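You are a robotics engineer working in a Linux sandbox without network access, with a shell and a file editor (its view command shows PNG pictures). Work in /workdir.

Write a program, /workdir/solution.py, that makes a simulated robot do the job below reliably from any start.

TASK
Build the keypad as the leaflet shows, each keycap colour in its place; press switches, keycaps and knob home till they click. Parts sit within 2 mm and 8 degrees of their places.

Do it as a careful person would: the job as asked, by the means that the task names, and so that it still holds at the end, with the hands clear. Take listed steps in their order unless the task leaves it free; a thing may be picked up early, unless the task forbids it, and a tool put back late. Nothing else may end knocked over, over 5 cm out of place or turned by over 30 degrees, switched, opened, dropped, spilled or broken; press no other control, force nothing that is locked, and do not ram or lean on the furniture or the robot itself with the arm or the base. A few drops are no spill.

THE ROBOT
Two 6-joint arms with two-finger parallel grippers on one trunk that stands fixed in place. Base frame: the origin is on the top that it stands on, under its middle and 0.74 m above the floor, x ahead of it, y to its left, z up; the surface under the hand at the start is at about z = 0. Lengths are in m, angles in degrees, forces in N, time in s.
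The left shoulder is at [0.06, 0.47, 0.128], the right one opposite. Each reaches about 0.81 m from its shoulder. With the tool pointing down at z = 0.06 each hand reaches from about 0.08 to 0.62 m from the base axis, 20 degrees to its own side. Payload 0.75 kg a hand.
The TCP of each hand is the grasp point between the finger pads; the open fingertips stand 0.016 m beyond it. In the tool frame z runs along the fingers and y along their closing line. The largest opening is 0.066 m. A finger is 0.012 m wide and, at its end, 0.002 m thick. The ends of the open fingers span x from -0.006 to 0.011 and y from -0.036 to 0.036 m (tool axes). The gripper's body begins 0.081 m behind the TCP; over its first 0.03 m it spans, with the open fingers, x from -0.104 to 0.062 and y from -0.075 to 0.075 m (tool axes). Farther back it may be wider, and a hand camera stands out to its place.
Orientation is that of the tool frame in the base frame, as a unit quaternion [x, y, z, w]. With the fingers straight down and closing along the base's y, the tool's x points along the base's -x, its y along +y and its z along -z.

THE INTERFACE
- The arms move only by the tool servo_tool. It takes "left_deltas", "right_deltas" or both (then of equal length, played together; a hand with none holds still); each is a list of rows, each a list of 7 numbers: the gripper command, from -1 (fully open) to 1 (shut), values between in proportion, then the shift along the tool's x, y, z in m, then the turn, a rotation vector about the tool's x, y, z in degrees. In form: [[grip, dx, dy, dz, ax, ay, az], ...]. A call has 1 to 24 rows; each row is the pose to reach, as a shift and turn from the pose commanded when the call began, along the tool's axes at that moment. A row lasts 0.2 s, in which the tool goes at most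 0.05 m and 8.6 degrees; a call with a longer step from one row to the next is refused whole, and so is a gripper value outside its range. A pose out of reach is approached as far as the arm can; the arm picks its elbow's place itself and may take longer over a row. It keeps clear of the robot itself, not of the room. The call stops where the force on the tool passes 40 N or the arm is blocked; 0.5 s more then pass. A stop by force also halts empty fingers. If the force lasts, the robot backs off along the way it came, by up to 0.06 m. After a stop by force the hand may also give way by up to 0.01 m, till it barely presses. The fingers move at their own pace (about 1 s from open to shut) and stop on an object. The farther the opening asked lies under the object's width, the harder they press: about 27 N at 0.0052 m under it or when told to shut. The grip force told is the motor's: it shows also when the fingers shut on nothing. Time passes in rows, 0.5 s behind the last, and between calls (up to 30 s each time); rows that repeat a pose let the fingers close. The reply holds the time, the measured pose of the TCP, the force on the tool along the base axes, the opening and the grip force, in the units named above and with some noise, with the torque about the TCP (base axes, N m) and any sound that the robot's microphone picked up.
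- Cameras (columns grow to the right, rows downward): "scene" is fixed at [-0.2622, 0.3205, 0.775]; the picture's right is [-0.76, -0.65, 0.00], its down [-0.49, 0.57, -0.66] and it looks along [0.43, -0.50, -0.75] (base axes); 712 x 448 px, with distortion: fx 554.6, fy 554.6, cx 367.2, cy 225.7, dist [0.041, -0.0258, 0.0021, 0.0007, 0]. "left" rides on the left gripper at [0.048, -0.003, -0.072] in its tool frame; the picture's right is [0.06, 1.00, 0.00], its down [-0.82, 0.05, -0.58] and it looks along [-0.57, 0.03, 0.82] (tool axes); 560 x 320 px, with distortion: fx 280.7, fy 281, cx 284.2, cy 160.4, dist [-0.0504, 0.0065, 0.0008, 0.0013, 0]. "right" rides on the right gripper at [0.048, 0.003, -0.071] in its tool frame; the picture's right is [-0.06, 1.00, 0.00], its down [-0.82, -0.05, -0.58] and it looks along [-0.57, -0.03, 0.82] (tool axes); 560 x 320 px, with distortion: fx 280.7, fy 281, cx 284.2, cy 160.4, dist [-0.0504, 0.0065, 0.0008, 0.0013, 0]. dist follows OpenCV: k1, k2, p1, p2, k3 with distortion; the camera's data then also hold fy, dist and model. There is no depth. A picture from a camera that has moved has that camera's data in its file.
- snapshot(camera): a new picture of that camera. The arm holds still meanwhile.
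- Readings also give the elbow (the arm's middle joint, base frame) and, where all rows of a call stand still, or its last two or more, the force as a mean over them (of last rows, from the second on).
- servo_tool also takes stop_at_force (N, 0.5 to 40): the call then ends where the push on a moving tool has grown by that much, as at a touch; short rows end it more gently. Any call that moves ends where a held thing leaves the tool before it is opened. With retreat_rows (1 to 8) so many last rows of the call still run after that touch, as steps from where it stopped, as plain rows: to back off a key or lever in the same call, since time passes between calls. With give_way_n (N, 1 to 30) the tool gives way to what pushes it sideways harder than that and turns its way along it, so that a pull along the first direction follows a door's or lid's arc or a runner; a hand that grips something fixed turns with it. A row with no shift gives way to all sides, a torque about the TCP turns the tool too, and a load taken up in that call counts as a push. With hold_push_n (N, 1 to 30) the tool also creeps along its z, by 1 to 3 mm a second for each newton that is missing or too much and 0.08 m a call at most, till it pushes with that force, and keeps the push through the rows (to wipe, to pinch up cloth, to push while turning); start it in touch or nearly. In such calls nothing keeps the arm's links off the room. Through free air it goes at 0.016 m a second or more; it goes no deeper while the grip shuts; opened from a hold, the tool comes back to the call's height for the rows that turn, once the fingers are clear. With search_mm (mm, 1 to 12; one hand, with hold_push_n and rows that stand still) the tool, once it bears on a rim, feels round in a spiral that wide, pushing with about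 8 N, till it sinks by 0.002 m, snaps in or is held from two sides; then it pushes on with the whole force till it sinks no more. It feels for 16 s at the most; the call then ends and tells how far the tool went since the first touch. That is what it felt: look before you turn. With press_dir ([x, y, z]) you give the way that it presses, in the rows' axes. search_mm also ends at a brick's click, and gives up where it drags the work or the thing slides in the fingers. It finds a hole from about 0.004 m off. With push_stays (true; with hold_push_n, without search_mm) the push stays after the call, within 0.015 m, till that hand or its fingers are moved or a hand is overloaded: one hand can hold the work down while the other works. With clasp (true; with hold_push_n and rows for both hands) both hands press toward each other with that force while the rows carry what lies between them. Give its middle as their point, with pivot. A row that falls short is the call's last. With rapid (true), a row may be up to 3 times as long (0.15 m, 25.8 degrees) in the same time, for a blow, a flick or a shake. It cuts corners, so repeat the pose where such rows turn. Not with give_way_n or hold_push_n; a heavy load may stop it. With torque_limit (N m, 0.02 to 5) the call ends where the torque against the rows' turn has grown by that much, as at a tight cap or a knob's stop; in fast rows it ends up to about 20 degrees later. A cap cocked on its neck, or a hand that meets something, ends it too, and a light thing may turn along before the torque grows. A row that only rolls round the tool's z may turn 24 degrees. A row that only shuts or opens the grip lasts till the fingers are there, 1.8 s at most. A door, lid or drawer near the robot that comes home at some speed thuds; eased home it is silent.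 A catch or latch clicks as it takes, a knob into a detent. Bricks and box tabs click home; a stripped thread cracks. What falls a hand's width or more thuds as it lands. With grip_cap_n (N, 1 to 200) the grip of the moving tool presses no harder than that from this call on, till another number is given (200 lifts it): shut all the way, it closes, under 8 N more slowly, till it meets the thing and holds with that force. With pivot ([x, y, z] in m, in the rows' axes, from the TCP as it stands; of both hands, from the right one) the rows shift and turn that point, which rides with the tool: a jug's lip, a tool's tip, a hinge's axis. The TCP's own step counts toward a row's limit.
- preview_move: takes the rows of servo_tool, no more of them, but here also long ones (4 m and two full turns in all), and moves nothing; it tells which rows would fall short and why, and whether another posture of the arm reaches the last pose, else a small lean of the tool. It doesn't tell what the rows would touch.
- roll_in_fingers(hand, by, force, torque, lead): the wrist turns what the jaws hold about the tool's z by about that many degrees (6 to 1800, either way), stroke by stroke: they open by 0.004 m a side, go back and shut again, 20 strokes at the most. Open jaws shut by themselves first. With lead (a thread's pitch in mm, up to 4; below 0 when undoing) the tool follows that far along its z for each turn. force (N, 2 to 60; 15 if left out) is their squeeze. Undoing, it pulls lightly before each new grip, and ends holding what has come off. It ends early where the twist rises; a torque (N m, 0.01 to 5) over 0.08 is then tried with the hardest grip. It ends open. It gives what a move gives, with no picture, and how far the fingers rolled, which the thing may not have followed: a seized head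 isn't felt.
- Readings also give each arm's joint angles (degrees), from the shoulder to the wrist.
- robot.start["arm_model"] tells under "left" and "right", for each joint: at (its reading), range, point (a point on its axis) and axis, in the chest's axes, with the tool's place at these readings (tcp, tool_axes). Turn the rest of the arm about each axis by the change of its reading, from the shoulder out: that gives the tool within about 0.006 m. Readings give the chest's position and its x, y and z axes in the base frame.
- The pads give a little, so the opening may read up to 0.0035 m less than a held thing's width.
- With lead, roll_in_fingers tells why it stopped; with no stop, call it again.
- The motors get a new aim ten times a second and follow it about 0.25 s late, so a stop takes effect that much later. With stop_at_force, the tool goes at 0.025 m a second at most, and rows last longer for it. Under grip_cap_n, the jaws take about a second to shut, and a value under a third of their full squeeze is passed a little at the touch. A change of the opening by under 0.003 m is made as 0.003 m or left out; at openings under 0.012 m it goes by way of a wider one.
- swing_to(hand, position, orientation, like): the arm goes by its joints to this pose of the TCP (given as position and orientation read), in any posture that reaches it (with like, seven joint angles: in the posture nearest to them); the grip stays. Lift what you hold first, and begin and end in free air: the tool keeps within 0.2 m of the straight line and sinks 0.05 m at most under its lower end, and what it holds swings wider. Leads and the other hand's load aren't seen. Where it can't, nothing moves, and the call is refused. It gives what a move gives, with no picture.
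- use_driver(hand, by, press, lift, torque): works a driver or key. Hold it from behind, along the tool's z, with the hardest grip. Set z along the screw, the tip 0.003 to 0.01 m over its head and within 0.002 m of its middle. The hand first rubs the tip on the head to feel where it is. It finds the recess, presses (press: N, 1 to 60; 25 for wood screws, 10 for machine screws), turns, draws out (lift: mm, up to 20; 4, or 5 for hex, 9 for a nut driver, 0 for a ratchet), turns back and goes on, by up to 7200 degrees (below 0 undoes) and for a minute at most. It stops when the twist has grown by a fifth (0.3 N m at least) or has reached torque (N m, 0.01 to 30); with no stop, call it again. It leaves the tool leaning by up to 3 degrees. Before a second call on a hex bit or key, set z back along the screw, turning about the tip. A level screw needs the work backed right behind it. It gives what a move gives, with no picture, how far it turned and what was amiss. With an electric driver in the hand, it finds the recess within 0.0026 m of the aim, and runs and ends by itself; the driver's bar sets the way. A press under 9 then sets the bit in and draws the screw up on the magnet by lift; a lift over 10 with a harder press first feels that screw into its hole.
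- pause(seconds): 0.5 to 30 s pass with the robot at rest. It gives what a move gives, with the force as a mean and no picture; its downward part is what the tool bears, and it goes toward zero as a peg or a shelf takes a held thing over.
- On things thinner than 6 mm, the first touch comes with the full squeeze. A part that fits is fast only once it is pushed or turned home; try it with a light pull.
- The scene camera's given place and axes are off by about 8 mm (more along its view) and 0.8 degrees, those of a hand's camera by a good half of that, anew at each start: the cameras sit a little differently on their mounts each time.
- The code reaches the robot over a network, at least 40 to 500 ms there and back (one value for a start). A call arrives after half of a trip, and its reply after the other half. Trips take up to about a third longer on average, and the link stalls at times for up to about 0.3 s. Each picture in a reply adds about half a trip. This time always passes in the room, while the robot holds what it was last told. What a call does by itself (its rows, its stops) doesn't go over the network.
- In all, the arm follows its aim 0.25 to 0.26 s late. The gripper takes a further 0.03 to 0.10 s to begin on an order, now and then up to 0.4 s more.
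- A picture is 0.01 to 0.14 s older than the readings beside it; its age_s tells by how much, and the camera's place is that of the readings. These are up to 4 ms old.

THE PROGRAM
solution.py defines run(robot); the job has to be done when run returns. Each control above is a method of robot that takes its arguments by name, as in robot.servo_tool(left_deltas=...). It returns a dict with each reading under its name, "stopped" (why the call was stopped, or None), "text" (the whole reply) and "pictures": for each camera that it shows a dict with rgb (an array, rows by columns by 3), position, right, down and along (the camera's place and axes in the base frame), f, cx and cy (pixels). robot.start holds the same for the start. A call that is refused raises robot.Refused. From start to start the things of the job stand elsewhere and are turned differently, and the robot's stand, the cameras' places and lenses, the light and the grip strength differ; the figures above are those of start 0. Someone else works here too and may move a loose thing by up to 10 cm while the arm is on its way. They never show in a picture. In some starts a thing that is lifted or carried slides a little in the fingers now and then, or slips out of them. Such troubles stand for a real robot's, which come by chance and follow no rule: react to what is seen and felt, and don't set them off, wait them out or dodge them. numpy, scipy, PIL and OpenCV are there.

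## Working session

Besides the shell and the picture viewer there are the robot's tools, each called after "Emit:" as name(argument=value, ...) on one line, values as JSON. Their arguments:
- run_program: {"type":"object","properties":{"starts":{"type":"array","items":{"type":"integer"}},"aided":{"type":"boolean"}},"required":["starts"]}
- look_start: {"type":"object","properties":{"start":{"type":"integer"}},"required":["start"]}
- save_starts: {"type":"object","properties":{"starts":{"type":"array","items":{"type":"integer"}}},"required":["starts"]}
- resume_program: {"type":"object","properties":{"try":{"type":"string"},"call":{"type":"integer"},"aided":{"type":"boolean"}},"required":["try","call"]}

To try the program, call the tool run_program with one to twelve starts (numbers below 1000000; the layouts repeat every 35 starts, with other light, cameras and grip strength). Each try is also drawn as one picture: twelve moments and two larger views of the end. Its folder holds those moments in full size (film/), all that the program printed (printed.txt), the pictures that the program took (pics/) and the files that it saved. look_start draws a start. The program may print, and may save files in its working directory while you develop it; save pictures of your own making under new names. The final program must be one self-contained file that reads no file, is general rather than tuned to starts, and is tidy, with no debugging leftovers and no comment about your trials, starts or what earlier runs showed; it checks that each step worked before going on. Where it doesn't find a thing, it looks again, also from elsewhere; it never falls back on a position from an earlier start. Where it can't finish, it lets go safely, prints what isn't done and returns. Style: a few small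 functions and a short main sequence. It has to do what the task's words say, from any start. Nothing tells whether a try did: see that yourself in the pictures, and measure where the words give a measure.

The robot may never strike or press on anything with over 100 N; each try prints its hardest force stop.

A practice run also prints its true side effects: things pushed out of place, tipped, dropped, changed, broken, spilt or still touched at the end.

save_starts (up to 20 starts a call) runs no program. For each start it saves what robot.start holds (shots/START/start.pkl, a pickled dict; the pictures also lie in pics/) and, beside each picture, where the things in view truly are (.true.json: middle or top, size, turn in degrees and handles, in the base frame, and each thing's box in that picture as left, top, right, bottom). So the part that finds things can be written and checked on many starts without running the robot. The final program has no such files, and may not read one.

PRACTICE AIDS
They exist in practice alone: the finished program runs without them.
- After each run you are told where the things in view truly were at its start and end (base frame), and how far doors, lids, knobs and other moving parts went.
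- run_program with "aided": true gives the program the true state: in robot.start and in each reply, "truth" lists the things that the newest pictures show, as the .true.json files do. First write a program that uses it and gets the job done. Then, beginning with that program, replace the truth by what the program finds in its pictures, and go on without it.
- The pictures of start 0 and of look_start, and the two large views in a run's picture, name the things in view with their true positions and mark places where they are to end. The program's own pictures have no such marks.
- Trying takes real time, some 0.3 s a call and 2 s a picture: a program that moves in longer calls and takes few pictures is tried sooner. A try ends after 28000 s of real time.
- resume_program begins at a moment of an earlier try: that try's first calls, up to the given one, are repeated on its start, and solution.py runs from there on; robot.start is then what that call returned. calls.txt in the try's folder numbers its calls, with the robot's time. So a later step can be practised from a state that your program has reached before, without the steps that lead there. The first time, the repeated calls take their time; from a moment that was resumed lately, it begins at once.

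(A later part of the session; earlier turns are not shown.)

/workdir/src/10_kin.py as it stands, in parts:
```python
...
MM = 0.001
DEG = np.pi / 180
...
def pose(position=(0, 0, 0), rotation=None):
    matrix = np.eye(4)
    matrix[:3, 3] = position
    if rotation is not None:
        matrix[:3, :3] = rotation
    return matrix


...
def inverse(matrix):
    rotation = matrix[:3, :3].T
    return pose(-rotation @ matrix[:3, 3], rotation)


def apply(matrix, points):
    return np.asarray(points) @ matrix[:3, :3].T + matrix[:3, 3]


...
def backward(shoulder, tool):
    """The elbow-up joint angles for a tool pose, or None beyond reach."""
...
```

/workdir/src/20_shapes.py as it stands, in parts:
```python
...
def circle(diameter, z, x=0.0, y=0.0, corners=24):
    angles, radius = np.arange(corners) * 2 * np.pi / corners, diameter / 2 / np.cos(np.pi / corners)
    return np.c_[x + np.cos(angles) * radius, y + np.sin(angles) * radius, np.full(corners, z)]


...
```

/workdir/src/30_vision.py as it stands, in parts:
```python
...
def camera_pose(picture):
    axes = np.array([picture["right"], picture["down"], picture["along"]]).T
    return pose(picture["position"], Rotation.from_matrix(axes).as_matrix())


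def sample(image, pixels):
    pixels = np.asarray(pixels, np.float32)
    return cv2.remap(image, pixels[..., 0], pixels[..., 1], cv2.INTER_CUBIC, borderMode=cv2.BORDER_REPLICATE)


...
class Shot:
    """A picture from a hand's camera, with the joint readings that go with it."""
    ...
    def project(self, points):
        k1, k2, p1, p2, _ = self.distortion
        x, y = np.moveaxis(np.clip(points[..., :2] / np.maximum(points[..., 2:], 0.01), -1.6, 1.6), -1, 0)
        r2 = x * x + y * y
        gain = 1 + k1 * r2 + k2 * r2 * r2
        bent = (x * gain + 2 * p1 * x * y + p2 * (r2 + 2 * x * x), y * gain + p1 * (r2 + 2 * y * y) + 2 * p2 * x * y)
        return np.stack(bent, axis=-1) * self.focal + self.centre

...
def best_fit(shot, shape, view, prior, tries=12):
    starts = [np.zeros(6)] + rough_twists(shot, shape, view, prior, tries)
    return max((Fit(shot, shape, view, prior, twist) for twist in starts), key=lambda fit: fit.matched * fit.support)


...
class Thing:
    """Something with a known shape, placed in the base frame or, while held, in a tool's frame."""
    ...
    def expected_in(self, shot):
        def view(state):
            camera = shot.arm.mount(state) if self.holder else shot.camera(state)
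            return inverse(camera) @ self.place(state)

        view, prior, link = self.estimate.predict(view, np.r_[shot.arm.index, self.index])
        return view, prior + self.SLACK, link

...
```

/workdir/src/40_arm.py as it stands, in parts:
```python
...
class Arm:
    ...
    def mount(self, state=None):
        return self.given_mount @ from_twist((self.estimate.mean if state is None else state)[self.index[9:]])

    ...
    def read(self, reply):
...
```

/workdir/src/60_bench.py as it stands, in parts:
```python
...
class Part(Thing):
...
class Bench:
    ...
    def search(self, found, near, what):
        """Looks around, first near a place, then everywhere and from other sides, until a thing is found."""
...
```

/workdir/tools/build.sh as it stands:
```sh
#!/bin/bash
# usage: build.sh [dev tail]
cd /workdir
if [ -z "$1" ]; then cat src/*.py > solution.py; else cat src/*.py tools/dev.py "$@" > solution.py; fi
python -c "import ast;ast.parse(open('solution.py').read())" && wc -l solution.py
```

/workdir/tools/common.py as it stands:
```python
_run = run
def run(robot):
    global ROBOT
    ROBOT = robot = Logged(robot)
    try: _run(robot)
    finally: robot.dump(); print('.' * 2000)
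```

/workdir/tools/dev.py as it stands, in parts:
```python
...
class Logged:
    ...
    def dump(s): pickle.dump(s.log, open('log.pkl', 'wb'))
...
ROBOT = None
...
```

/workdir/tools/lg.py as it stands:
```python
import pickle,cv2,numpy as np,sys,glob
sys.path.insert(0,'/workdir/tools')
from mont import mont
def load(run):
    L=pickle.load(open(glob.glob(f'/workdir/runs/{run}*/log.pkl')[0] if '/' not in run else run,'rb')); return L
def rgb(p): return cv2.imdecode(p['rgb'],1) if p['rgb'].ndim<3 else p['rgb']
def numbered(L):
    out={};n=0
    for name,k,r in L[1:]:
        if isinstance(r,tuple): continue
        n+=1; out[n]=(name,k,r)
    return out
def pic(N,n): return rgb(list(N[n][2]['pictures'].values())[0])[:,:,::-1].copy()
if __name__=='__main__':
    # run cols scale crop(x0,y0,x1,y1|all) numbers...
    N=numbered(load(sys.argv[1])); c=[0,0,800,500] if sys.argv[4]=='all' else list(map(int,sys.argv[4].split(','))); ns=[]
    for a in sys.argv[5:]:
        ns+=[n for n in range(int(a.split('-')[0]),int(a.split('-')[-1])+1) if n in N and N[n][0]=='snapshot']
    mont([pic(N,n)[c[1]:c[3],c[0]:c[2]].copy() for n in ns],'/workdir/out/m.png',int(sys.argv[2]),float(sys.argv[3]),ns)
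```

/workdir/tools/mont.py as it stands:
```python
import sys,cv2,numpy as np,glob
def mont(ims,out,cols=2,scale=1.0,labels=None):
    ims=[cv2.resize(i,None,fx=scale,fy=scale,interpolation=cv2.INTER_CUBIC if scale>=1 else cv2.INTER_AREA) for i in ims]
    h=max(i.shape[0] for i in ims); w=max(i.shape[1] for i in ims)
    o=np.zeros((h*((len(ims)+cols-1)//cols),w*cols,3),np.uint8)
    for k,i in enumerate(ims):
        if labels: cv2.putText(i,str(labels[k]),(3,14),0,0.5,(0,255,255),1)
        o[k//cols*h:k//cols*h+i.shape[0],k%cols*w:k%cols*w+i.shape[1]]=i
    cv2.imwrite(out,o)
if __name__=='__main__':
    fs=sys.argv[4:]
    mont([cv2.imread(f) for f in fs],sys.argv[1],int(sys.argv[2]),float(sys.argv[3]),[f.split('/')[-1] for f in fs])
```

```bash
cd /workdir && python - <<'EOF'
import sys; sys.path.insert(0,'tools')
from lg import *
N=numbered(load('017_start1'))
skip = ('time_s', 'left_', 'right_', 'chest', 'left joints', 'right joints')
for n in list(range(55,66))+list(range(402,408)):
    name,k,r=N[n]
    print(n,name,r.get('time_s'),[l[:150] for l in r['text'].split('\n') if not l.startswith(skip)], r.get('right_position'))
print(N[201][2].keys()); print(N[201][2]['text'][-300:]); print(N[58][2].keys())
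EOF
```

```text
55 servo_tool 124.6 [] [0.2467, -0.2588, 0.0493]
56 servo_tool 127.0 [] [0.2459, -0.2582, 0.0429]
57 servo_tool 129.2 [] [0.2464, -0.2581, 0.0356]
58 snapshot None ['taken'] None
59 servo_tool 131.6 [] [0.2464, -0.258, 0.0348]
60 servo_tool 133.2 [] [0.2464, -0.2579, 0.0347]
61 servo_tool 134.8 [] [0.2464, -0.258, 0.0346]
62 servo_tool 136.1 [] [0.2463, -0.258, 0.0347]
63 snapshot None ['taken'] None
64 snapshot None ['taken'] None
65 servo_tool 139.0 [] [0.2463, -0.2579, 0.0349]
402 servo_tool 698.8 [] [0.2493, -0.2623, 0.0563]
403 servo_tool 701.1 [] [0.2497, -0.2631, 0.0496]
404 servo_tool 703.3 [] [0.2494, -0.2627, 0.0447]
405 snapshot None ['taken'] None
406 servo_tool 705.8 [] [0.2493, -0.2625, 0.0437]
407 servo_tool 707.3 [] [0.2493, -0.2625, 0.0436]
dict_keys(['stopped', 'text', 'time_s', 'left_position', 'left_orientation', 'left_wrist_force', 'left_torque', 'left_gripper_width', 'left_finger_force', 'left_joint angles', 'left_elbow', 'right_position', 'right_orientation', 'right_wrist_force', 'right_torque', 'right_gripper_width', 'right_finger_force', 'right_joint angles', 'right_elbow', "right joints allow a turn about the tool's z of", 'chest position', 'chest axes', 'heard', 'pictures'])
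ce: 22.8
right_joint angles: [51.7, -4.2, 0.0, 133.5, 5.9, 57.2, 47.2]
right_elbow: [0.0831, -0.441, 0.432]
right joints allow a turn about the tool's z of: [120.0, -220.0]
chest position: [0.0, 0.0002, 0.1281]
chest axes: [[1.0, 0.0, 0.0001], [0.0, 1.0, -0.0001], [-0.0001, 0.0001, 1.0]]
heard: snap
dict_keys(['stopped', 'text', 'taken', 'pictures'])
```

```bash
cd /workdir && awk '$1>=434 && $1<=475' runs/017_start5/printed.txt | cut -c1-130; python tools/lg.py 017_start5 4 1.3 120,20,440,260 434-470
```

```text
 434  734.4 SEATED blue keycap 1
 434  734.4 PLAN white keycap right 0.00 0.39 None
 436  738.2 confirm 0.77 [-0.39  2.39  0.03] white keycap
 438  740.8 confirm 0.92 [0.13 0.19 0.06] white keycap
 440  745.4 grasp [-0.18 -1.58  1.83] rpy [0.02 0.17 0.32] 16.20
 442  747.1 hold 0.88 [ 0.3  -0.04 -0.5 ] rpy [0.01 0.13 0.01] 16.20
 444  752.2 SLID [-8.97 -0.19 -6.26] rpy [ 0.25 27.06  0.32] 36 24
 444  752.2 hold 0.63 [-0.05 -0.    0.03] rpy [0.03 0.04 0.14] 16.20
 444  752.2 case 0.67 182 [-0.23  0.41  0.23]
 446  756.1 SLID [ -0.9   -1.09 -10.44] rpy [ -0.12 -25.08   0.13] 44 23
 446  756.1 hold 0.61 [ 0.1  -0.05 -0.26] rpy [-0.04 -0.04 -0.09] 16.20
 446  756.1 case 0.63 146 [0.06 0.15 0.11]
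 448  763.5 line [-1.   -0.39  0.  ]
 450  767.4 line [ 0.77 -0.69 -0.26]
 452  771.2 line [ 0.57 -0.08 -0.21]
 454  773.4 SLID [ 1.38 -0.62  2.83] rpy [  0.38 -19.67   0.1 ] 50 34
 454  773.4 hold 0.71 [0.01 0.   0.03] rpy [ 0.11 -0.    0.19] 16.20
 454  773.4 case 0.65 163 [-0.34 -0.02 -0.1 ]
 454  773.4 down [ 2.26 -1.3  26.85] [2.1 2.3 5.3] 0
 457  777.5 SLID [ 0.9  -1.07 -6.75] rpy [-0.22 -1.8  -0.02] 43 32
 457  777.5 hold 0.68 [ 0.   -0.05 -0.13] rpy [-0.11 -0.02  0.05] 16.20
 457  777.5 case 0.65 162 [-0.09  0.41  0.31]
 459  782.2 line [-0.35 -0.22 -2.64]
 461  784.4 SLID [ 0.25 -1.42 -9.06] rpy [-0.38 -1.44  0.26] 49 31
 461  784.4 hold 0.74 [-0.04 -0.08 -0.43] rpy [-0.16  0.    0.14] 16.20
 461  784.4 case 0.65 159 [-0.07  0.25  0.15]
 461  784.4 down [ 0.41 -0.87 15.2 ] [0.7 2.1 3.7] 0
 462  786.8   push 5 [-0.7 -2.6  3.1] None
 463  788.3   push 10 [1.3 0.7 4. ] None
 464  789.8   push 15 [ 3.9  5.5 14.5] None
 465  791.3   push 20 [ 3.2  4.6 16.8] None
 466  792.8   push 25 [ 4.9  4.5 20.3] None
 467  794.2   push 30 [ 1.5 -0.8 18.2] None
 469  795.7 SLID [-0.6  -1.88 -5.46] rpy [-0.22 -4.91  0.62] 50 37
 469  795.7 hold 0.82 [-0.03 -0.1  -0.28] rpy [-0.16 -0.01  0.37] 16.20
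 469  795.7 case 0.78 175 [0.02 0.13 0.01]
 469  795.7 pressed 0 [ 0.03 -1.35  1.56]
 470  795.7 hold 0.82 [-0.08 -0.08 -0.4 ] rpy [-0.16 -0.02  0.39] 16.20
 470  795.7 case 0.76 171 [ 0.02  0.08 -0.05]
 475  803.7 case 0.66 168 [ 0.18 -0.48  0.27]
```

View /workdir/out/m.png

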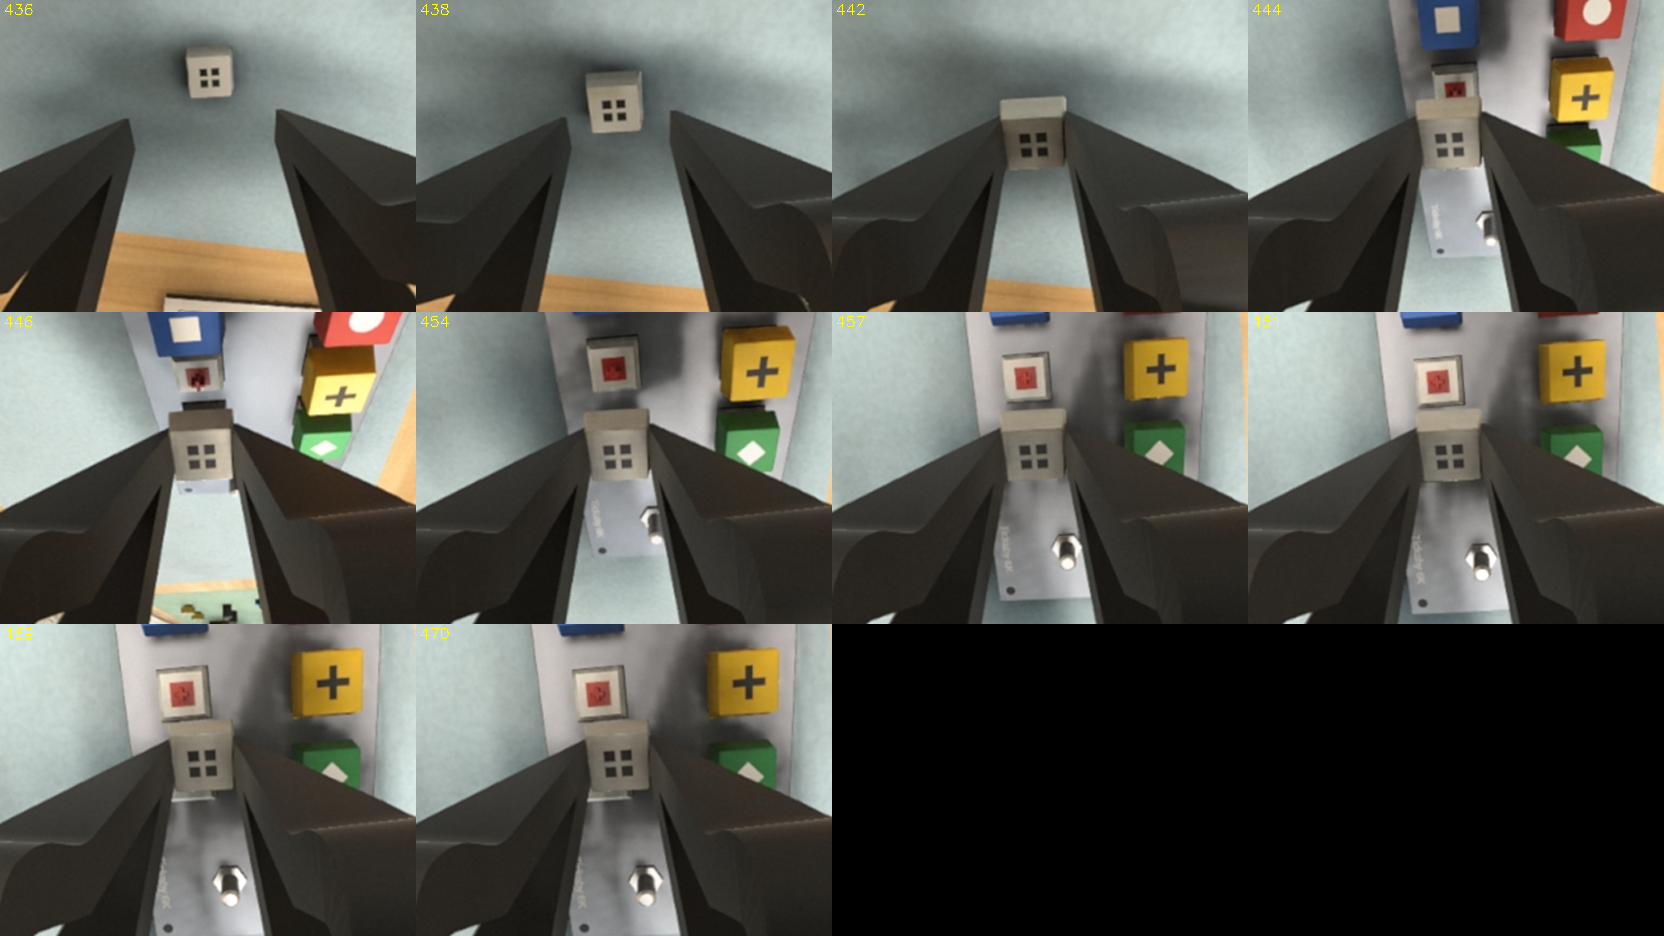

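```bash
cd /workdir && awk '$1>=187 && $1<=335' runs/017_start5/printed.txt | grep -v " case \|push" | cut -c1-110 | awk '{ $2=""; print }' | grep -v " line \| hold " ; echo; awk '$1>=264 && $1<=388' runs/017_start1/printed.txt | grep -v " case \|push" | cut -c1-110 | awk '{ $2=""; print }' | grep -v " line \| hold "; echo; awk '$1>=64' runs/017_start3/printed.txt | grep -v " case \|push" | cut -c1-110 | awk '{ $2=""; print }' | grep -v " line \| hold " | head -40
```

```text
187  SEATED switch 1
187  PLAN switch right -15.00 1.43 None
189  confirm 0.76 [ 0.05 -1.18 0.22] switch
191  confirm 0.76 [-0.04 -0.29 0.15] switch
193  grasp [-0.11 -0.69 2.82] rpy [0.13 0.08 0.34] 14.50
205  down [ 0.24 -0.27 15.49] [ 3.5 6.2 15.7] 0
210  pressed 0 [ 0.1 -0.21 15.95]
220  down [ 1.26 -0.51 15.65] [ 1.8 3.5 12.1] 0
225  pressed 0 [ 1.53 -0.7 17.04]
235  down [-0.75 0.79 16.27] [ 2.2 5.1 17.3] 0
242  down [ 0.91 0.05 15.41] [ 2.2 3.9 14.8] 0
247  pressed 0 [ 1.06 -0.03 16.03]
257  down [ 0.89 -0.49 15.62] [ 3.4 5.5 15.7] 0
262  pressed 0 [ 0.98 -0.57 15.78]
270  down [ 0.64 -0.17 15.41] [ 1.5 4.6 16.9] 0
275  pressed 0 [ 0.07 -0.05 16.02]
285  down [ 0.14 -0.2 15.4 ] [2.9 3.4 6.5] 0
290  pressed 0 [ 0.2 -0.28 15.64]
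298  down [ 0.02 0. 15.5 ] [ 0. 3. 13.7] 0
303  pressed 0 [ 0.05 0.04 15.76]
306  PLAN switch right -15.00 1.79 [ 190. -100. 0.] rpy [0. 0. 0.]
310  rest [190.07 -99.37 -1.49] rpy [ 0.12 0.01 90.27] [1.1 2. 9.9]
313  PLAN switch right 0.00 0.75 None
315  confirm 0.83 [-0.56 -0.17 -0.3 ] switch
317  confirm 0.81 [ 0.09 0.32 -0.01] switch
319  grasp [ 0.63 0.31 -0. ] rpy [ 0.15 -0.19 -0.1 ] 13.60
329  down [ 0.92 -0.08 12.94] [2.8 0.1 6.7] 0
332  pressed 1 [ 0.61 -0.29 12.33]
335  SEATED switch 1
335  PLAN red keycap right -29.00 2.20 None

264  SEATED switch 1
264  PLAN switch right 36.00 5.37 None
267  confirm 0.81 [ 0.51 1.81 -0.51] switch
269  confirm 0.73 [ 0.08 0.18 -0.32] switch
271  grasp [ 0.75 -0.96 0.23] rpy [0.21 0.21 0.39] 14.60
285  down [ 0.84 -0.94 17.28] [ 4.1 0. 16.5] 0
296  down [-0.07 -0.53 17.37] [ 5.4 0.7 18.8] 0
303  SLID [-3.74 0.09 0.94] rpy [ 0.12 5.85 -0.4 ] 41 30
303  down [-2.79 -0.19 18.14] [ 4.4 -0.2 18.8] 0
312  down [-0.2 -0.28 15.51] [ 4.2 1.7 10.2] 0
317  pressed 0 [-0.44 -0.2 15.6 ]
325  down [-0.27 -0.36 15.73] [ 3.3 0.4 11.3] 0
330  pressed 0 [-0.46 -0.21 15.48]
338  down [-0.33 -0.28 15.47] [ 3.6 1.1 10.2] 0
343  pressed 0 [-0.35 -0.24 15.56]
351  down [-0.11 -0.33 15.57] [ 1. 0.2 11.8] 0
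356  pressed 0 [-0.37 -0.22 15.41]
370  down [-0.93 -0.28 14.69] [ 6.9 3.2 12.7] 0
375  pressed 0 [-0.89 -0.26 14.59]
386  tapped 1 [1.1 0.47 0.06] rpy [-0.14 0.28 -0.25]
388  SEATED switch 1
388  PLAN red keycap right 0.00 0.63 None

64  SEATED switch 1
64  PLAN switch right 0.00 0.56 None
66  confirm 0.79 [-0.23 1.06 -0.69] switch
68  confirm 0.82 [ 0.07 -0.47 -0.1 ] switch
70  grasp [0.73 0.09 0.05] rpy [-0.05 -0.21 -0.16] 13.60
83  down [ 0.13 -0.98 16.22] [ 3.7 9.4 16.6] 0
90  down [-1.49 -0.03 16.55] [ 1. 1.7 12.2] 0
105  down [-0.4 0.04 16.35] [ 2.5 7.8 12.6] 0
114  down [ 1.02 -0.24 12.39] [1.2 2.8 6.7] 0
118  pressed 1 [ 1.21 0.03 11.55]
121  SEATED switch 1
121  PLAN switch right 0.00 0.59 None
123  confirm 0.75 [-2.58 3.82 -0.08] switch
125  confirm 0.81 [-0.17 -0.13 -0.03] switch
127  grasp [ 0.4 -0.38 0.64] rpy [ 0.2 -0.03 0.45] 14.60
139  down [-1.31 0.12 17.11] [ 4. 8.6 14.7] 0
146  down [ 0.21 -0.15 15.82] [2.5 5.6 6. ] 0
153  down [-0.38 -0.37 16.44] [1.8 6. 6.6] 0
160  down [ 0.37 -0.34 12.89] [1.6 4.5 8. ] 0
163  pressed 1 [ 0.31 -0.24 12.05]
166  SEATED switch 1
166  PLAN switch left 0.00 0.86 None
176  study 0.80 362 [-1.45 1.54 -3.53 -0.56 2.52 -4.68 1.5 -0.42 0.03]
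178  study None None [-1.45 1.54 -3.53 -0.56 2.52 -4.68 1.5 -0.42 0.03]
181  study None None [-1.45 1.54 -3.53 -0.56 2.52 -4.68 1.5 -0.42 0.03]
183  study None None [-1.45 1.54 -3.53 -0.56 2.52 -4.68 1.5 -0.42 0.03]
185  study None None [-1.45 1.54 -3.53 -0.56 2.52 -4.68 1.5 -0.42 0.03]
185  LOST case
189  study None None [-1.62 1.4 -3.46 -0.61 2.82 -5.24 1.66 -0.41 0.21]
191  study None None [-1.62 1.4 -3.46 -0.61 2.82 -5.24 1.66 -0.41 0.21]
Traceback  recent call last):
got  runpy.run_path("solution.py")["run"](Robot())
try: 
~~~~^^^^^^^ 
job.fit_part(name, 
~~~~~~~~~~~~^^^^^^^^^^ 
bench.search(lambda:  self.case.place()[:2, 3], "the keypad case")
~~~~~~~~~~~~^^^^^^^^^^^^^^^^^^^^^^^^^^^^^^^^^^^^^^^^^^^^^^^^^^^^^^^^^^^^^^^^^^^^^^^ 
self.cover_leaflets(shot) 
~~~~~~~~~~~~~~~~~~~^^^^^^ 
```

```bash
cd /workdir && cat > tools/clk.py <<'EOF'
import sys,glob,re,numpy as np
np.set_printoptions(suppress=True,linewidth=200,precision=2)
R={}
for run in sys.argv[1:]:
  for d in sorted(glob.glob(f'/workdir/runs/{run}*')):
    for l in open(d+'/printed.txt'):
        m=re.search(r'PLAN (.*) (right|left) (\S+)',l)
        if m: kind=m[1].split()[-1]; tilt=float(m[3])
        m=re.search(r'grasp \[(.*?)\].*\] (\S+)',l)
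        if m: g=np.array(m[1].split(),float); w=float(m[2])
        m=re.search(r'pressed 1 \[(.*)\]',l)
        if m: R.setdefault(kind,[]).append([int(d.split('start')[1]),tilt,*np.array(m[1].split(),float),g[2],w])
for k,v in R.items():
    v=np.array(v); print(k,len(v),'mean',v[:,2:5].mean(0),'sd',v[:,2:5].std(0))
    if len(v)<30: print(v)
EOF
python tools/clk.py 017; python tools/lg.py 017_start3 3 0.9 all 167-191
```

```text
switch 13 mean [ 0.57 -0.1  12.61] sd [0.29 0.14 0.66]
[[  1.   -22.     0.49  -0.2   12.88   0.36  14.6 ]
 [  2.     0.     0.74  -0.17  14.08   0.66  13.4 ]
 [  2.     0.     0.5   -0.13  13.24   1.34  14.6 ]
 [  2.     0.    -0.01  -0.11  12.81  -1.06  13.4 ]
 [  2.     0.     0.59  -0.01  12.22   0.12  13.4 ]
 [  3.     0.     0.98   0.21  11.55  -0.35  13.6 ]
 [  3.     0.     1.21   0.03  11.55   0.05  13.6 ]
 [  3.     0.     0.31  -0.24  12.05   0.64  14.6 ]
 [  5.     0.     0.5    0.01  12.84   0.68  13.9 ]
 [  5.     0.     0.59  -0.02  12.57  -1.08  13.3 ]
 [  5.     0.     0.54  -0.07  12.84   0.33  13.3 ]
 [  5.     0.     0.36  -0.31  12.98   0.26  13.3 ]
 [  5.     0.     0.61  -0.29  12.33  -0.    13.6 ]]
keycap 15 mean [-0.06  0.04 25.41] sd [0.23 0.21 0.72]
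[[  1.   -15.    -0.33  -0.14  26.44   0.22  16.2 ]
 [  1.     0.    -0.15   0.12  25.13   0.69  16.2 ]
 [  1.     0.    -0.15   0.13  25.19   0.62  16.2 ]
 [  1.    -8.    -0.32   0.34  26.6    0.4   16.2 ]
 [  1.   -22.    -0.09   0.17  25.51   1.06  16.3 ]
 [  2.     0.     0.3   -0.08  24.44  -0.67  15.8 ]
 [  2.    -8.    -0.12   0.    25.91   1.17  16.2 ]
 [  2.     0.     0.11  -0.19  24.68   1.64  16.4 ]
 [  2.     0.     0.55  -0.4   24.01   1.67  16.4 ]
 [  2.     0.    -0.07   0.01  25.38   0.65  16.1 ]
 [  2.     0.     0.     0.25  25.44  -0.22  15.7 ]
 [  5.   -29.    -0.19   0.37  26.48   0.61  16.2 ]
 [  5.     0.    -0.35   0.17  25.67   1.    16.2 ]
 [  5.     0.    -0.08   0.04  25.38   1.07  16.2 ]
 [  5.     0.     0.04  -0.23  24.95   0.41  15.7 ]]
knob 2 mean [-0.08  0.13 22.12] sd [0.51 0.59 0.33]
[[ 1.    0.   -0.59 -0.46 22.45  0.02 24.6 ]
 [ 2.    0.    0.43  0.72 21.79  0.16 24.6 ]]
```

View /workdir/out/m.png

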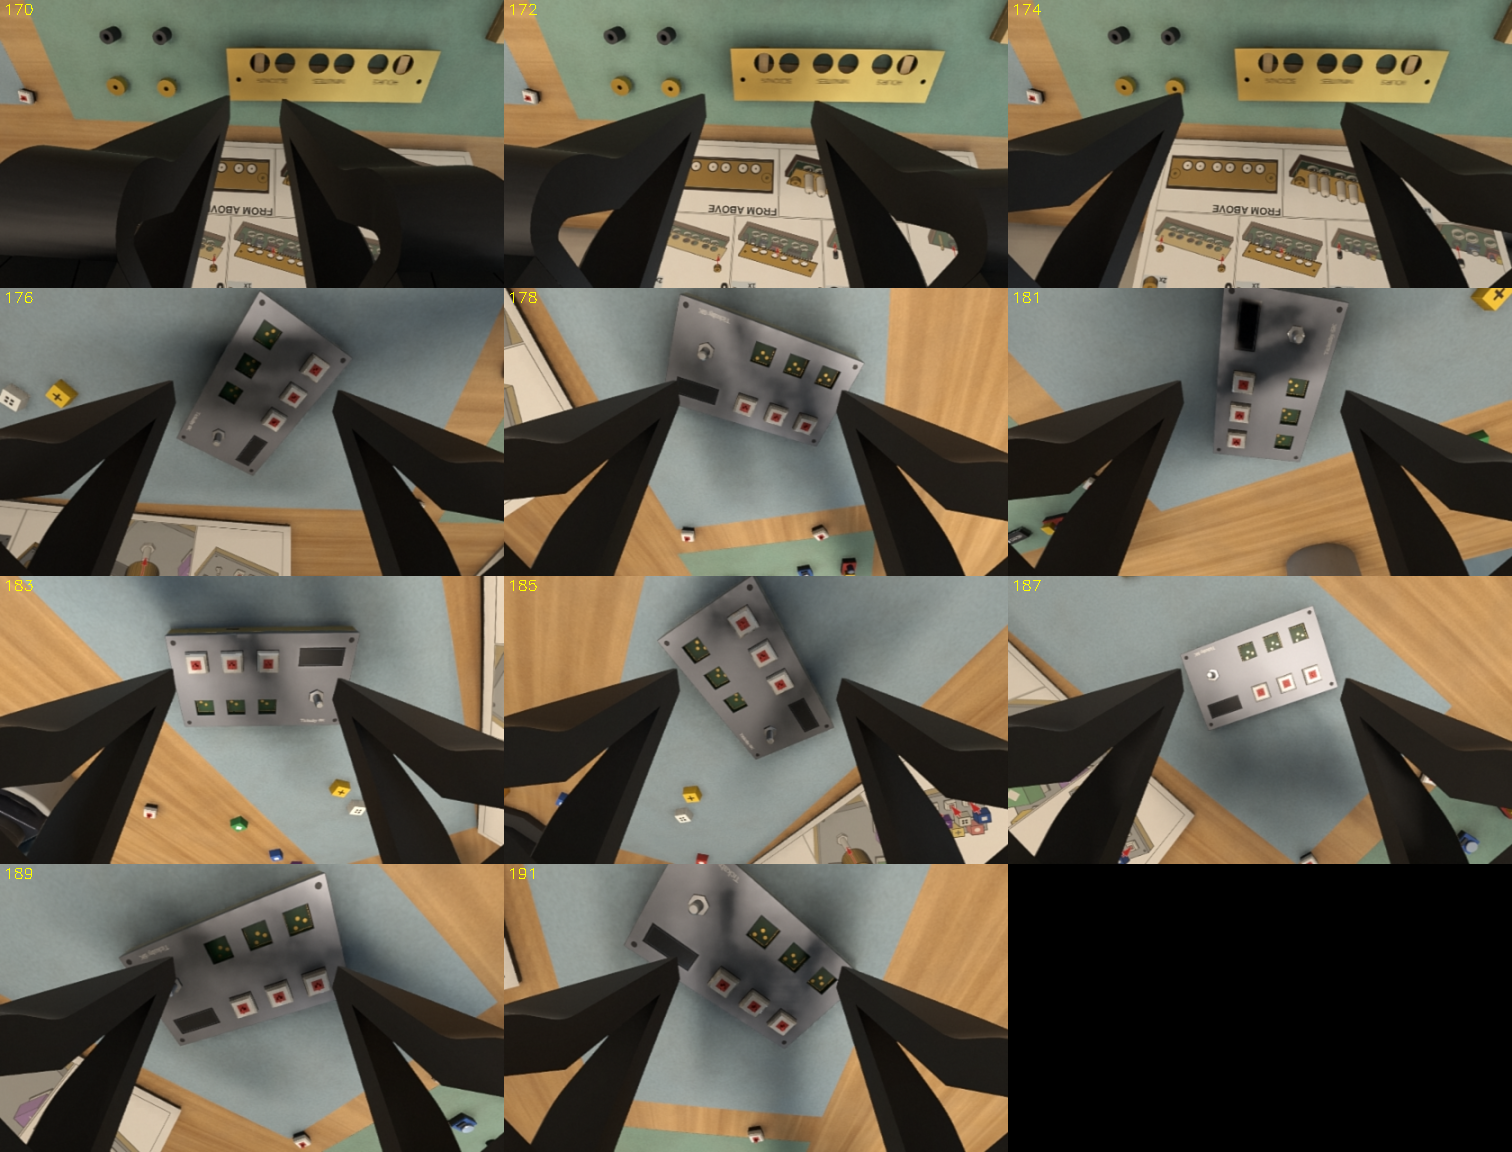

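```bash
cd /workdir && export OMP_NUM_THREADS=1 && cat > tools/dbg1.py <<'EOF'
_obs=Thing.observe
def observe(self,shot,support=0.5,tries=12):
    view, prior, link = self.expected_in(shot)
    if shot.arm.side=='left':
        fit=best_fit(shot,self.shape,view,prior,tries)
        print('OBS',ROBOT.n,fit.support.round(2) if fit.support else 0,fit.matched,(fit.twist/np.repeat([MM,DEG],3)).round(1),'prior',(np.sqrt(prior.diagonal())/np.repeat([MM,DEG],3)).round(1),'chi',round(fit.twist@np.linalg.solve(prior,fit.twist)),'mount',(self.estimate.mean[shot.arm.index[9:]]/np.repeat([MM,DEG],3)).round(1), 'q',np.degrees(shot.q).round(1), (shot.arm.mount_readings[-1]/np.repeat([MM,DEG],3)).round(1))
    return _obs(self,shot,support,tries)
Thing.observe=observe
EOF
tools/build.sh tools/dbg1.py tools/common.py; time python tools/replay.py 017_start3 2>&1 | grep "OBS\|step\|Error" | cut -c1-290
```

```text
1353 solution.py
OBS 170 0.98 122 [-3.3 -0.8  4.6  0.2  0.3  0.2] prior [4.8 4.1 5.4 0.5 0.5 0.5] chi 1 mount [0. 0. 0. 0. 0. 0.] q [ -0.  -17.5 113.5  -4.5  84.1   5. ] [ -4.4 -15.4   1.5  -4.4  -0.4  -4.7]
OBS 172 0.99 123 [-0.2  0.1  0.4  0.   0.   0. ] prior [0.2 0.1 0.5 0.3 0.3 0.3] chi 1 mount [ 0.6 -0.4 -5.6 -0.2  0.3 -0.1] q [ -0.  -17.5 113.5  -4.5  84.1   5. ] [ -4.4 -15.5   1.5  -4.4  -0.3  -4.7]
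OBS 174 0.99 123 [ 0.2  0.  -0.4  0.  -0.1 -0. ] prior [0.1 0.1 0.3 0.2 0.3 0.2] chi 3 mount [ 0.5 -0.3 -6.  -0.3  0.3 -0.1] q [ -0.  -17.5 113.5  -4.5  84.1   5. ] [ -4.4 -15.6   1.6  -4.3  -0.3  -4.7]
OBS 176 0.8 362 [-2.  12.6 -1.7 -0.1 -1.5 -2.1] prior [14.8 15.2 14.4  2.3  2.5  2.8] chi 27 mount [ 0.5 -0.3 -5.7 -0.2  0.3 -0.1] q [-67.8  32.7  63.9  -2.9  80.4 -62.9] [-597.4  189.7   56.1 -107.1  -73.5  -18.9]
OBS 178 0.29 123 [-4.1 -1.7 -4.7  0.5  0.6  0. ] prior [1.1 1.3 1.5 0.4 0.4 0.2] chi 24 mount [ 0.3 -0.3 -5.8 -0.2  0.4 -0.1] q [ -69.8   43.6   45.     3.8   87.4 -142.3] [-293.5  693.5  -30.5  -99.3 -130.7  -61.8]
OBS 181 0.17 76 [ 4.5  2.8 -3.8  0.4 -0.9  0.3] prior [1.9 2.  2.1 0.5 0.5 0.3] chi 16 mount [ 0.3 -0.3 -5.8 -0.2  0.4 -0.1] q [-61.8  47.9  36.8   4.7  96.3 146.4] [669.3  74.1 -53.7  98.9  85.8  -3.9]
OBS 183 0.49 202 [-8.9 -2.7 -2.3  1.2  1.9  0.1] prior [2.  2.  2.2 0.5 0.5 0.3] chi 40 mount [ 0.3 -0.3 -5.8 -0.2  0.4 -0.1] q [-60.9  44.2  44.3  -0.3  95.1  67. ] [ 404.2 -353.1   99.7   86.1   92.1  -76. ]
OBS 185 0.61 273 [11.4  3.5  0.1 -0.5 -1.3  0.6] prior [1.9 2.  2.2 0.5 0.4 0.3] chi 48 mount [ 0.3 -0.3 -5.8 -0.2  0.4 -0.1] q [-61.8  32.2  65.5  -3.7  82.6   6.7] [-379.7 -375.8   -4.5  -94.1  -59.1   44.7]
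OBS 187 0.83 368 [-0.1  0.3 -0.5 -0.2 -0.6 -0.2] prior [25.3 25.1  2.6  0.5  0.5  5. ] chi 2 mount [ 0.3 -0.3 -5.8 -0.2  0.4 -0.1] q [-55.4  26.7  67.9 -24.9  78.  -85.8] [-560.6   -8.4  -95.7  -28.4  -88.2  -62.2]
OBS 189 0.09 15 [-0.5  0.8 -0.4 -0.   0.   0.1] prior [1.9 2.1 1.7 0.3 0.4 0.2] chi 0 mount [ 0.2 -0.3 -5.7 -0.2  0.4 -0.1] q [-73.6  21.8  81.8 -30.3  54.8 -84.6] [-459.9  406.6   80.4 -103.1  -84.6  -46.6]
OBS 191 0.5 204 [ 6.8 -6.   1.8  1.  -1.9  0.8] prior [1.6 1.6 2.4 0.4 0.5 0.3] chi 72 mount [ 0.2 -0.3 -5.7 -0.2  0.4 -0.1] q [ -69.2   44.6   48.3    4.8   83.6 -161.6] [454.9 459.2 -39.  123.9  65.1  49.4]
TypeError: 'NoneType' object is not subscriptable
real	0m30.574s
user	0m29.802s
sys	0m1.011s
```

```bash
cd /workdir && export OMP_NUM_THREADS=1 && python - <<'EOF'
import sys; sys.path.insert(0,'tools')
from lg import *
exec(open('src/10_kin.py').read())
np.set_printoptions(suppress=True,linewidth=200,precision=1)
N=numbered(load('017_start3'))
for n in (1,169,175,177,186,188,190):
    r=N[n][2]
    if 'left_position' not in r: continue
    T=pose(r['left_position'],Rotation.from_quat(r['left_orientation']).as_matrix())
    print(n,np.delete(r['left_joint angles'],2),np.degrees(backward(np.array([.06,.47,.128]),T)))
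EOF
```

```text
1 [-0.1 -3.9 99.   0.1 85.3 -0.2] [ 0.1 -3.9 99.1 -0.1 85.2  0.1]
169 [  6.4 -16.9 113.    0.2  83.5   6.4] [ -6.4 -16.9 112.9  -0.3  83.5  -6.4]
175 [68.9 40.1 51.   0.8 89.6 68.9] [-68.9  40.2  50.8  -0.8  89.8 -68.9]
177 [ 67.   49.4  34.1  -0.4  95.1 144.1] [ -67.1   49.5   33.9    0.5   95.3 -144.1]
186 [55.  33.9 55.9 24.2 86.8 92.1] [-55.   34.   55.6 -24.2  87.  -92.1]
188 [ 68.   41.3  54.6   0.4  82.9 104.2] [ -68.1   41.4   54.5   -0.3   83.  -104.3]
190 [ 66.8  45.4  46.8  -0.7  85.7 163.4] [ -66.8   45.6   46.5    0.7   85.9 -163.5]
```

```bash
cd /workdir && export OMP_NUM_THREADS=1 && cat > tools/dbg2.py <<'EOF'
_ch=Part.check_hold; ACC=[]
def check_hold(self,shot):
    fit=_ch(self,shot)
    if fit: ACC.append((self.name,ROBOT.n,self.grip.tilt,shot.image.astype(np.uint8),shot.focal,shot.centre,shot.distortion,shot.clear.copy(),fit.view,self.holder.mount(),self.hold,self.holder.width)); pickle.dump(ACC,open('/workdir/out/held_%s.pkl'%__import__('sys').argv[1],'wb'))
    return fit
Part.check_hold=check_hold
EOF
tools/build.sh tools/dbg2.py tools/common.py; (python tools/replay.py 017_start2 > out/r2.txt 2>&1 &  python tools/replay.py 017_start1 > out/r1.txt 2>&1; wait); (python tools/replay.py 017_start5 > out/r5.txt 2>&1 & python tools/replay.py 017_start3 > out/r3.txt 2>&1; wait); grep -c "" out/r?.txt; grep -h "step" out/r?.txt | head; grep -h leaflet out/r?.txt; ls -la out/held*
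```

```text
1351 solution.py
out/r1.txt:458
out/r2.txt:334
out/r3.txt:163
out/r5.txt:475
  42   94.6 leaflet 0.09 [400. -62.   0.] rpy [ 0.  0. -3.]
  42   78.2 leaflet 0.11 [ 456. -248.    0.] rpy [0.  0.  4.5]
  42   82.9 leaflet 0.11 [ 436. -194.    0.] rpy [ 0.   0.  -4.5]
    self.cover_leaflets(shot)
  File "/workdir/solution.py", line 1010, in cover_leaflets
  42   92.2 leaflet 0.10 [472. -92.   0.] rpy [0.  0.  1.5]
-rw-r--r-- 1 agent agent 66721268 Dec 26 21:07 out/held_017_start1.pkl
-rw-r--r-- 1 agent agent 52372935 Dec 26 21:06 out/held_017_start2.pkl
-rw-r--r-- 1 agent agent 19370453 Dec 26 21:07 out/held_017_start3.pkl
-rw-r--r-- 1 agent agent 78917776 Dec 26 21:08 out/held_017_start5.pkl
```

```bash
cd /workdir && export OMP_NUM_THREADS=1 && cat > tools/held.py <<'EOF'
import sys,pickle,glob; sys.path.insert(0,'/workdir/tools')
from lg import *
exec(''.join(open(f).read() for f in sorted(glob.glob('/workdir/src/*.py'))))
np.set_printoptions(suppress=True,linewidth=200,precision=2)
def held(run):
    for name,n,tilt,im,f,c,d,clear,view,mount,hold,width in pickle.load(open(f'/workdir/out/held_{run}.pkl','rb')):
        s=Shot.__new__(Shot); s.image=im.astype(np.float32); s.focal,s.centre,s.distortion,s.clear,s._maps=f,c,d,clear,None
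        yield name,n,tilt,s,view,mount,hold,width
if __name__=='__main__':
    g=np.arange(-10,10,.0625)+.03125; X,Y=np.meshgrid(g,g); acc={}
    for run in ('017_start1','017_start2'):
        for name,n,tilt,s,view,*_ in held(run):
            z=16 if name=='knob' else 11.1 if name=='switch' else 10; k=1.5 if name=='knob' else 1
            acc.setdefault(name,[]).append(sample(s.image,s.project(apply(view,np.stack([k*Y,k*X,np.full_like(X,z)],-1)*MM))))
    ims=[]
    for k,v in acc.items():
        im=np.mean(v,0).clip(0,255).astype(np.uint8)[:,:,::-1].copy()
        for t in range(0,320,16): im[t,:6]=0; im[:6,t]=0
        im[160,:12]=255; im[:12,160]=255
        ims.append(im)
    mont(ims,'/workdir/out/m.png',4,1,list(acc))
    pickle.dump({k:np.mean(v,0) for k,v in acc.items()},open('/workdir/out/tops.pkl','wb'))
EOF
python tools/held.py
```

```text
(no output)
```

View /workdir/out/m.png

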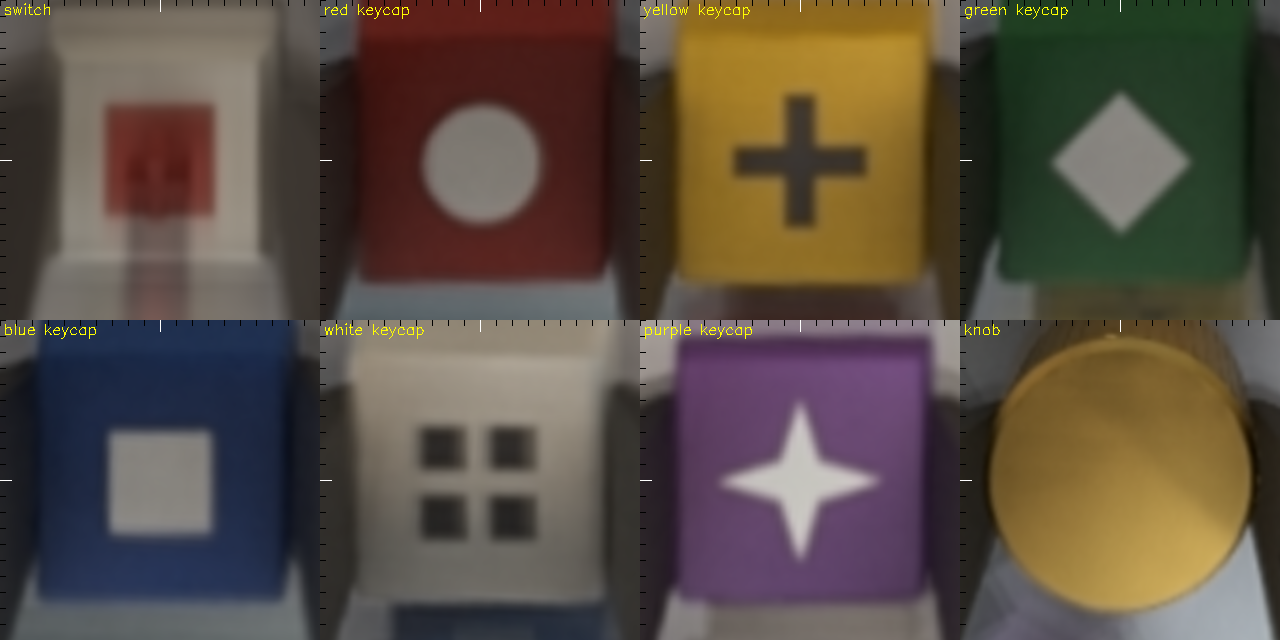

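```bash
cd /workdir && export OMP_NUM_THREADS=1 && python tools/prev3.py; cat runs/007_start2/solution.py | tail -40; python - <<'EOF'
import pickle
s=pickle.load(open('/workdir/shots/0/start.pkl','rb'))
print(s['arm_model']['right'])
print([k for k in s])
EOF
```

```text
1452 90
[0.121 0.097 0.056] 392.3891873176773
hit [0.045 0.019 0.013 0.012 0.01  0.007 0.006 0.006 0.006 0.005 0.005 0.005 0.004 0.003 0.003 0.003 0.003 0.003 0.003 0.002 0.002 0.002 0.002 0.002 0.001]
free [-0.017 -0.017 -0.016 -0.012 -0.012 -0.011 -0.01  -0.01  -0.01  -0.01  -0.01  -0.009 -0.009 -0.009 -0.008 -0.008 -0.008 -0.007 -0.007 -0.007 -0.006 -0.006 -0.006 -0.006 -0.006] 78
[-76. -39. 139.  -8.  85.  67.] [ 0.065 -0.609  0.15 ] 0.045 [  0. -36.  14.]
[  70.  -24.  142.    5.   75. -162.] [ 0.098 -0.319  0.091] 0.019 [ 0. 36. 14.]
[  32.  -29.  153.   -3.   53. -126.] [ 0.207 -0.391  0.052] 0.013 [ 15.  70. -40.]
[-26. -15. 155.  46.  33.  75.] [ 0.295 -0.497  0.028] 0.012 [ -25.  -75. -111.]
[  55.  -34.  153.   -3.   59. -132.] [ 0.154 -0.348  0.065] 0.01 [ 15.  70. -40.]
[ 52. -30. 151.  -1.  59.  59.] [ 0.16  -0.346  0.063] 0.007 [ 15. -70. -40.]
[-63. -48. 149.   4.  87.  21.] [ 0.111 -0.537  0.117] 0.006 [  0. -36.  14.]
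[ 46. -37. 156.  16.  57.  95.] [ 0.127 -0.331  0.064] 0.006 [  0. -36.  14.]
    tool = fore @ about_z(q[3]) @ about_y(q[4]) @ about_z(q[5])
    return pose(shoulder + upper @ UPPER_ARM + fore[:, 2] * FOREARM + tool[:, 2] * WRIST_TO_TCP, tool)


def backward(shoulder, tool):
    """The elbow-up joint angles for a tool pose, or None beyond reach."""
    wrist = tool[:3, 3] - tool[:3, 2] * WRIST_TO_TCP - shoulder
    upper, span = np.linalg.norm(UPPER_ARM), np.linalg.norm(wrist)
    if not 0.03 < span < upper + FOREARM:
        return None
    lean = np.arccos(wrist[2] / span)
    first = lean - np.arccos((upper ** 2 + span ** 2 - FOREARM ** 2) / (2 * upper * span))
    second = lean + np.arccos((FOREARM ** 2 + span ** 2 - upper ** 2) / (2 * FOREARM * span))
    swing, lift = np.arctan2(wrist[1], wrist[0]), first - np.arctan2(UPPER_ARM[0], UPPER_ARM[2])
    rest = (about_z(swing) @ about_y(second)).T @ tool[:3, :3]
    return np.array([swing, lift, second - lift, np.arctan2(rest[1, 2], rest[0, 2]),
                     np.arccos(np.clip(rest[2, 2], -1, 1)), np.arctan2(rest[2, 1], -rest[2, 0])])
import pickle,re
def run(robot):
    S=np.array([.06,-.47,.128]); hub=pointing_down((.3,-.22,.1),.8)
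    robot.swing_to(hand='left',position=[.36,.47,.25],orientation=[0,1,0,0])
    r=robot.swing_to(hand='right',position=hub[:3,3].tolist(),orientation=Rotation.from_matrix(hub[:3,:3]).as_quat().tolist())
    q0=backward(S,hub); print(np.degrees(q0),r['right_joint angles'])
    rng=np.random.default_rng(0); out=[]
    while len(out)<900:
        k=len(out)%3
        if k==0: a=rng.uniform(-110,10)*DEG; d=rng.uniform(.05,.22); xy=d*np.cos(a),d*np.sin(a)
        elif k==1: a=rng.uniform(-20,110)*DEG; d=rng.uniform(.11,.28); xy=S[0]+d*np.cos(a),S[1]+d*np.sin(a)
        else: xy=rng.uniform(.02,.47),rng.uniform(-.53,.1)
        t=pointing_down((*xy,rng.uniform(.018,.12)),rng.uniform(-np.pi,np.pi),rng.uniform(-30,30)*DEG)
        q=backward(S,t)
        if q is None or abs(q[5])>170*DEG or abs(q[3])>80*DEG or q[2]>176*DEG or q[2]<25*DEG: continue
        Q=np.linspace(q0,q,21)[1:]
        rows=[]
        for qq in Q:
            w=to_twist(inverse(hub)@forward(S,qq)); rows.append([-1.,*w[:3].tolist(),*np.degrees(w[3:]).tolist()])
        try: txt=robot.preview_move(right_deltas=rows)['text']
        except robot.Refused as e: txt='refused '+str(e)
        out.append((Q,txt))
    pickle.dump(out,open('prev.pkl','wb'))
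{'at': [21.9, 7.7, 0.0, 82.5, 0.0, 90.24, 21.72], 'range': [[-175.0, 175.0], [-104.0, 70.0], [0.0, 0.0], [2.0, 178.0], [-175.0, 175.0], [-105.0, 126.0], [-175.0, 175.0]], 'point': [[0.06, -0.47, -0.048], [0.06, -0.47, 0.0], [0.06, -0.47, 0.0], [0.152, -0.433, 0.2894], [0.3376, -0.3584, 0.2887], [0.4304, -0.3211, 0.2883], [0.4296, -0.3214, 0.1836]], 'axis': [[0.0, 0.0, 1.0], [-0.373, 0.9278, 0.0], [0.0, 0.0, 0.0], [-0.373, 0.9278, 0.0], [0.9278, 0.373, -0.0035], [-0.373, 0.9278, 0.0], [-0.0071, -0.0028, -1.0]], 'slides': [False, False, False, False, False, False, False], 'tcp': [0.429, -0.3217, 0.0886], 'tool_axes': [[-1.0, -0.0023, 0.0063], [-0.0023, 1.0, -0.0028], [-0.0063, -0.0028, -1.0]]}
['stopped', 'text', 'time_s', 'left_position', 'left_orientation', 'left_wrist_force', 'left_torque', 'left_gripper_width', 'left_finger_force', 'left_joint angles', 'left_elbow', 'right_position', 'right_orientation', 'right_wrist_force', 'right_torque', 'right_gripper_width', 'right_finger_force', 'right_joint angles', 'right_elbow', 'chest position', 'chest axes', 'pictures', 'arm_model']
```

```bash
cd /workdir && export OMP_NUM_THREADS=1 && cat > tools/wall.py <<'EOF'
import sys,pickle,glob; sys.path.insert(0,'/workdir/tools')
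from lg import *
exec(''.join(open(f).read() for f in sorted(glob.glob('/workdir/src/*.py'))))
ims=[];names=[]
X,Y=np.meshgrid(np.arange(-.15,.65,.002),np.arange(-.25,-.70,-.002))
for st in map(int,sys.argv[1:]):
    p=pickle.load(open(f'/workdir/shots/{st}/start.pkl','rb'))['pictures']['scene']
    s=Shot.__new__(Shot); s.focal,s.centre,s.distortion=np.array([p['f'],p['fy']]),np.array([p['cx'],p['cy']]),p['dist']
    px=s.project(apply(inverse(camera_pose(p)),np.stack([X,Y,0*X],-1)))
    im=cv2.remap(p['rgb'],*px.astype(np.float32).transpose(2,0,1),cv2.INTER_CUBIC)[:,:,::-1].copy()
    f=lambda x,y:(int((x+.15)/.002),int((-.25-y)/.002))
    cv2.line(im,f(-.15,-.58),f(.65,-.58),(0,255,0),1); cv2.circle(im,f(.06,-.47),50,(0,255,255),1)
    ims.append(im); names.append(st)
mont(ims,'/workdir/out/m.png',4,1,names)
EOF
python tools/wall.py 0 1 2 3 5 7 8 17 22 24 29 30 9 12 14 20
```

```text
(no output)
```

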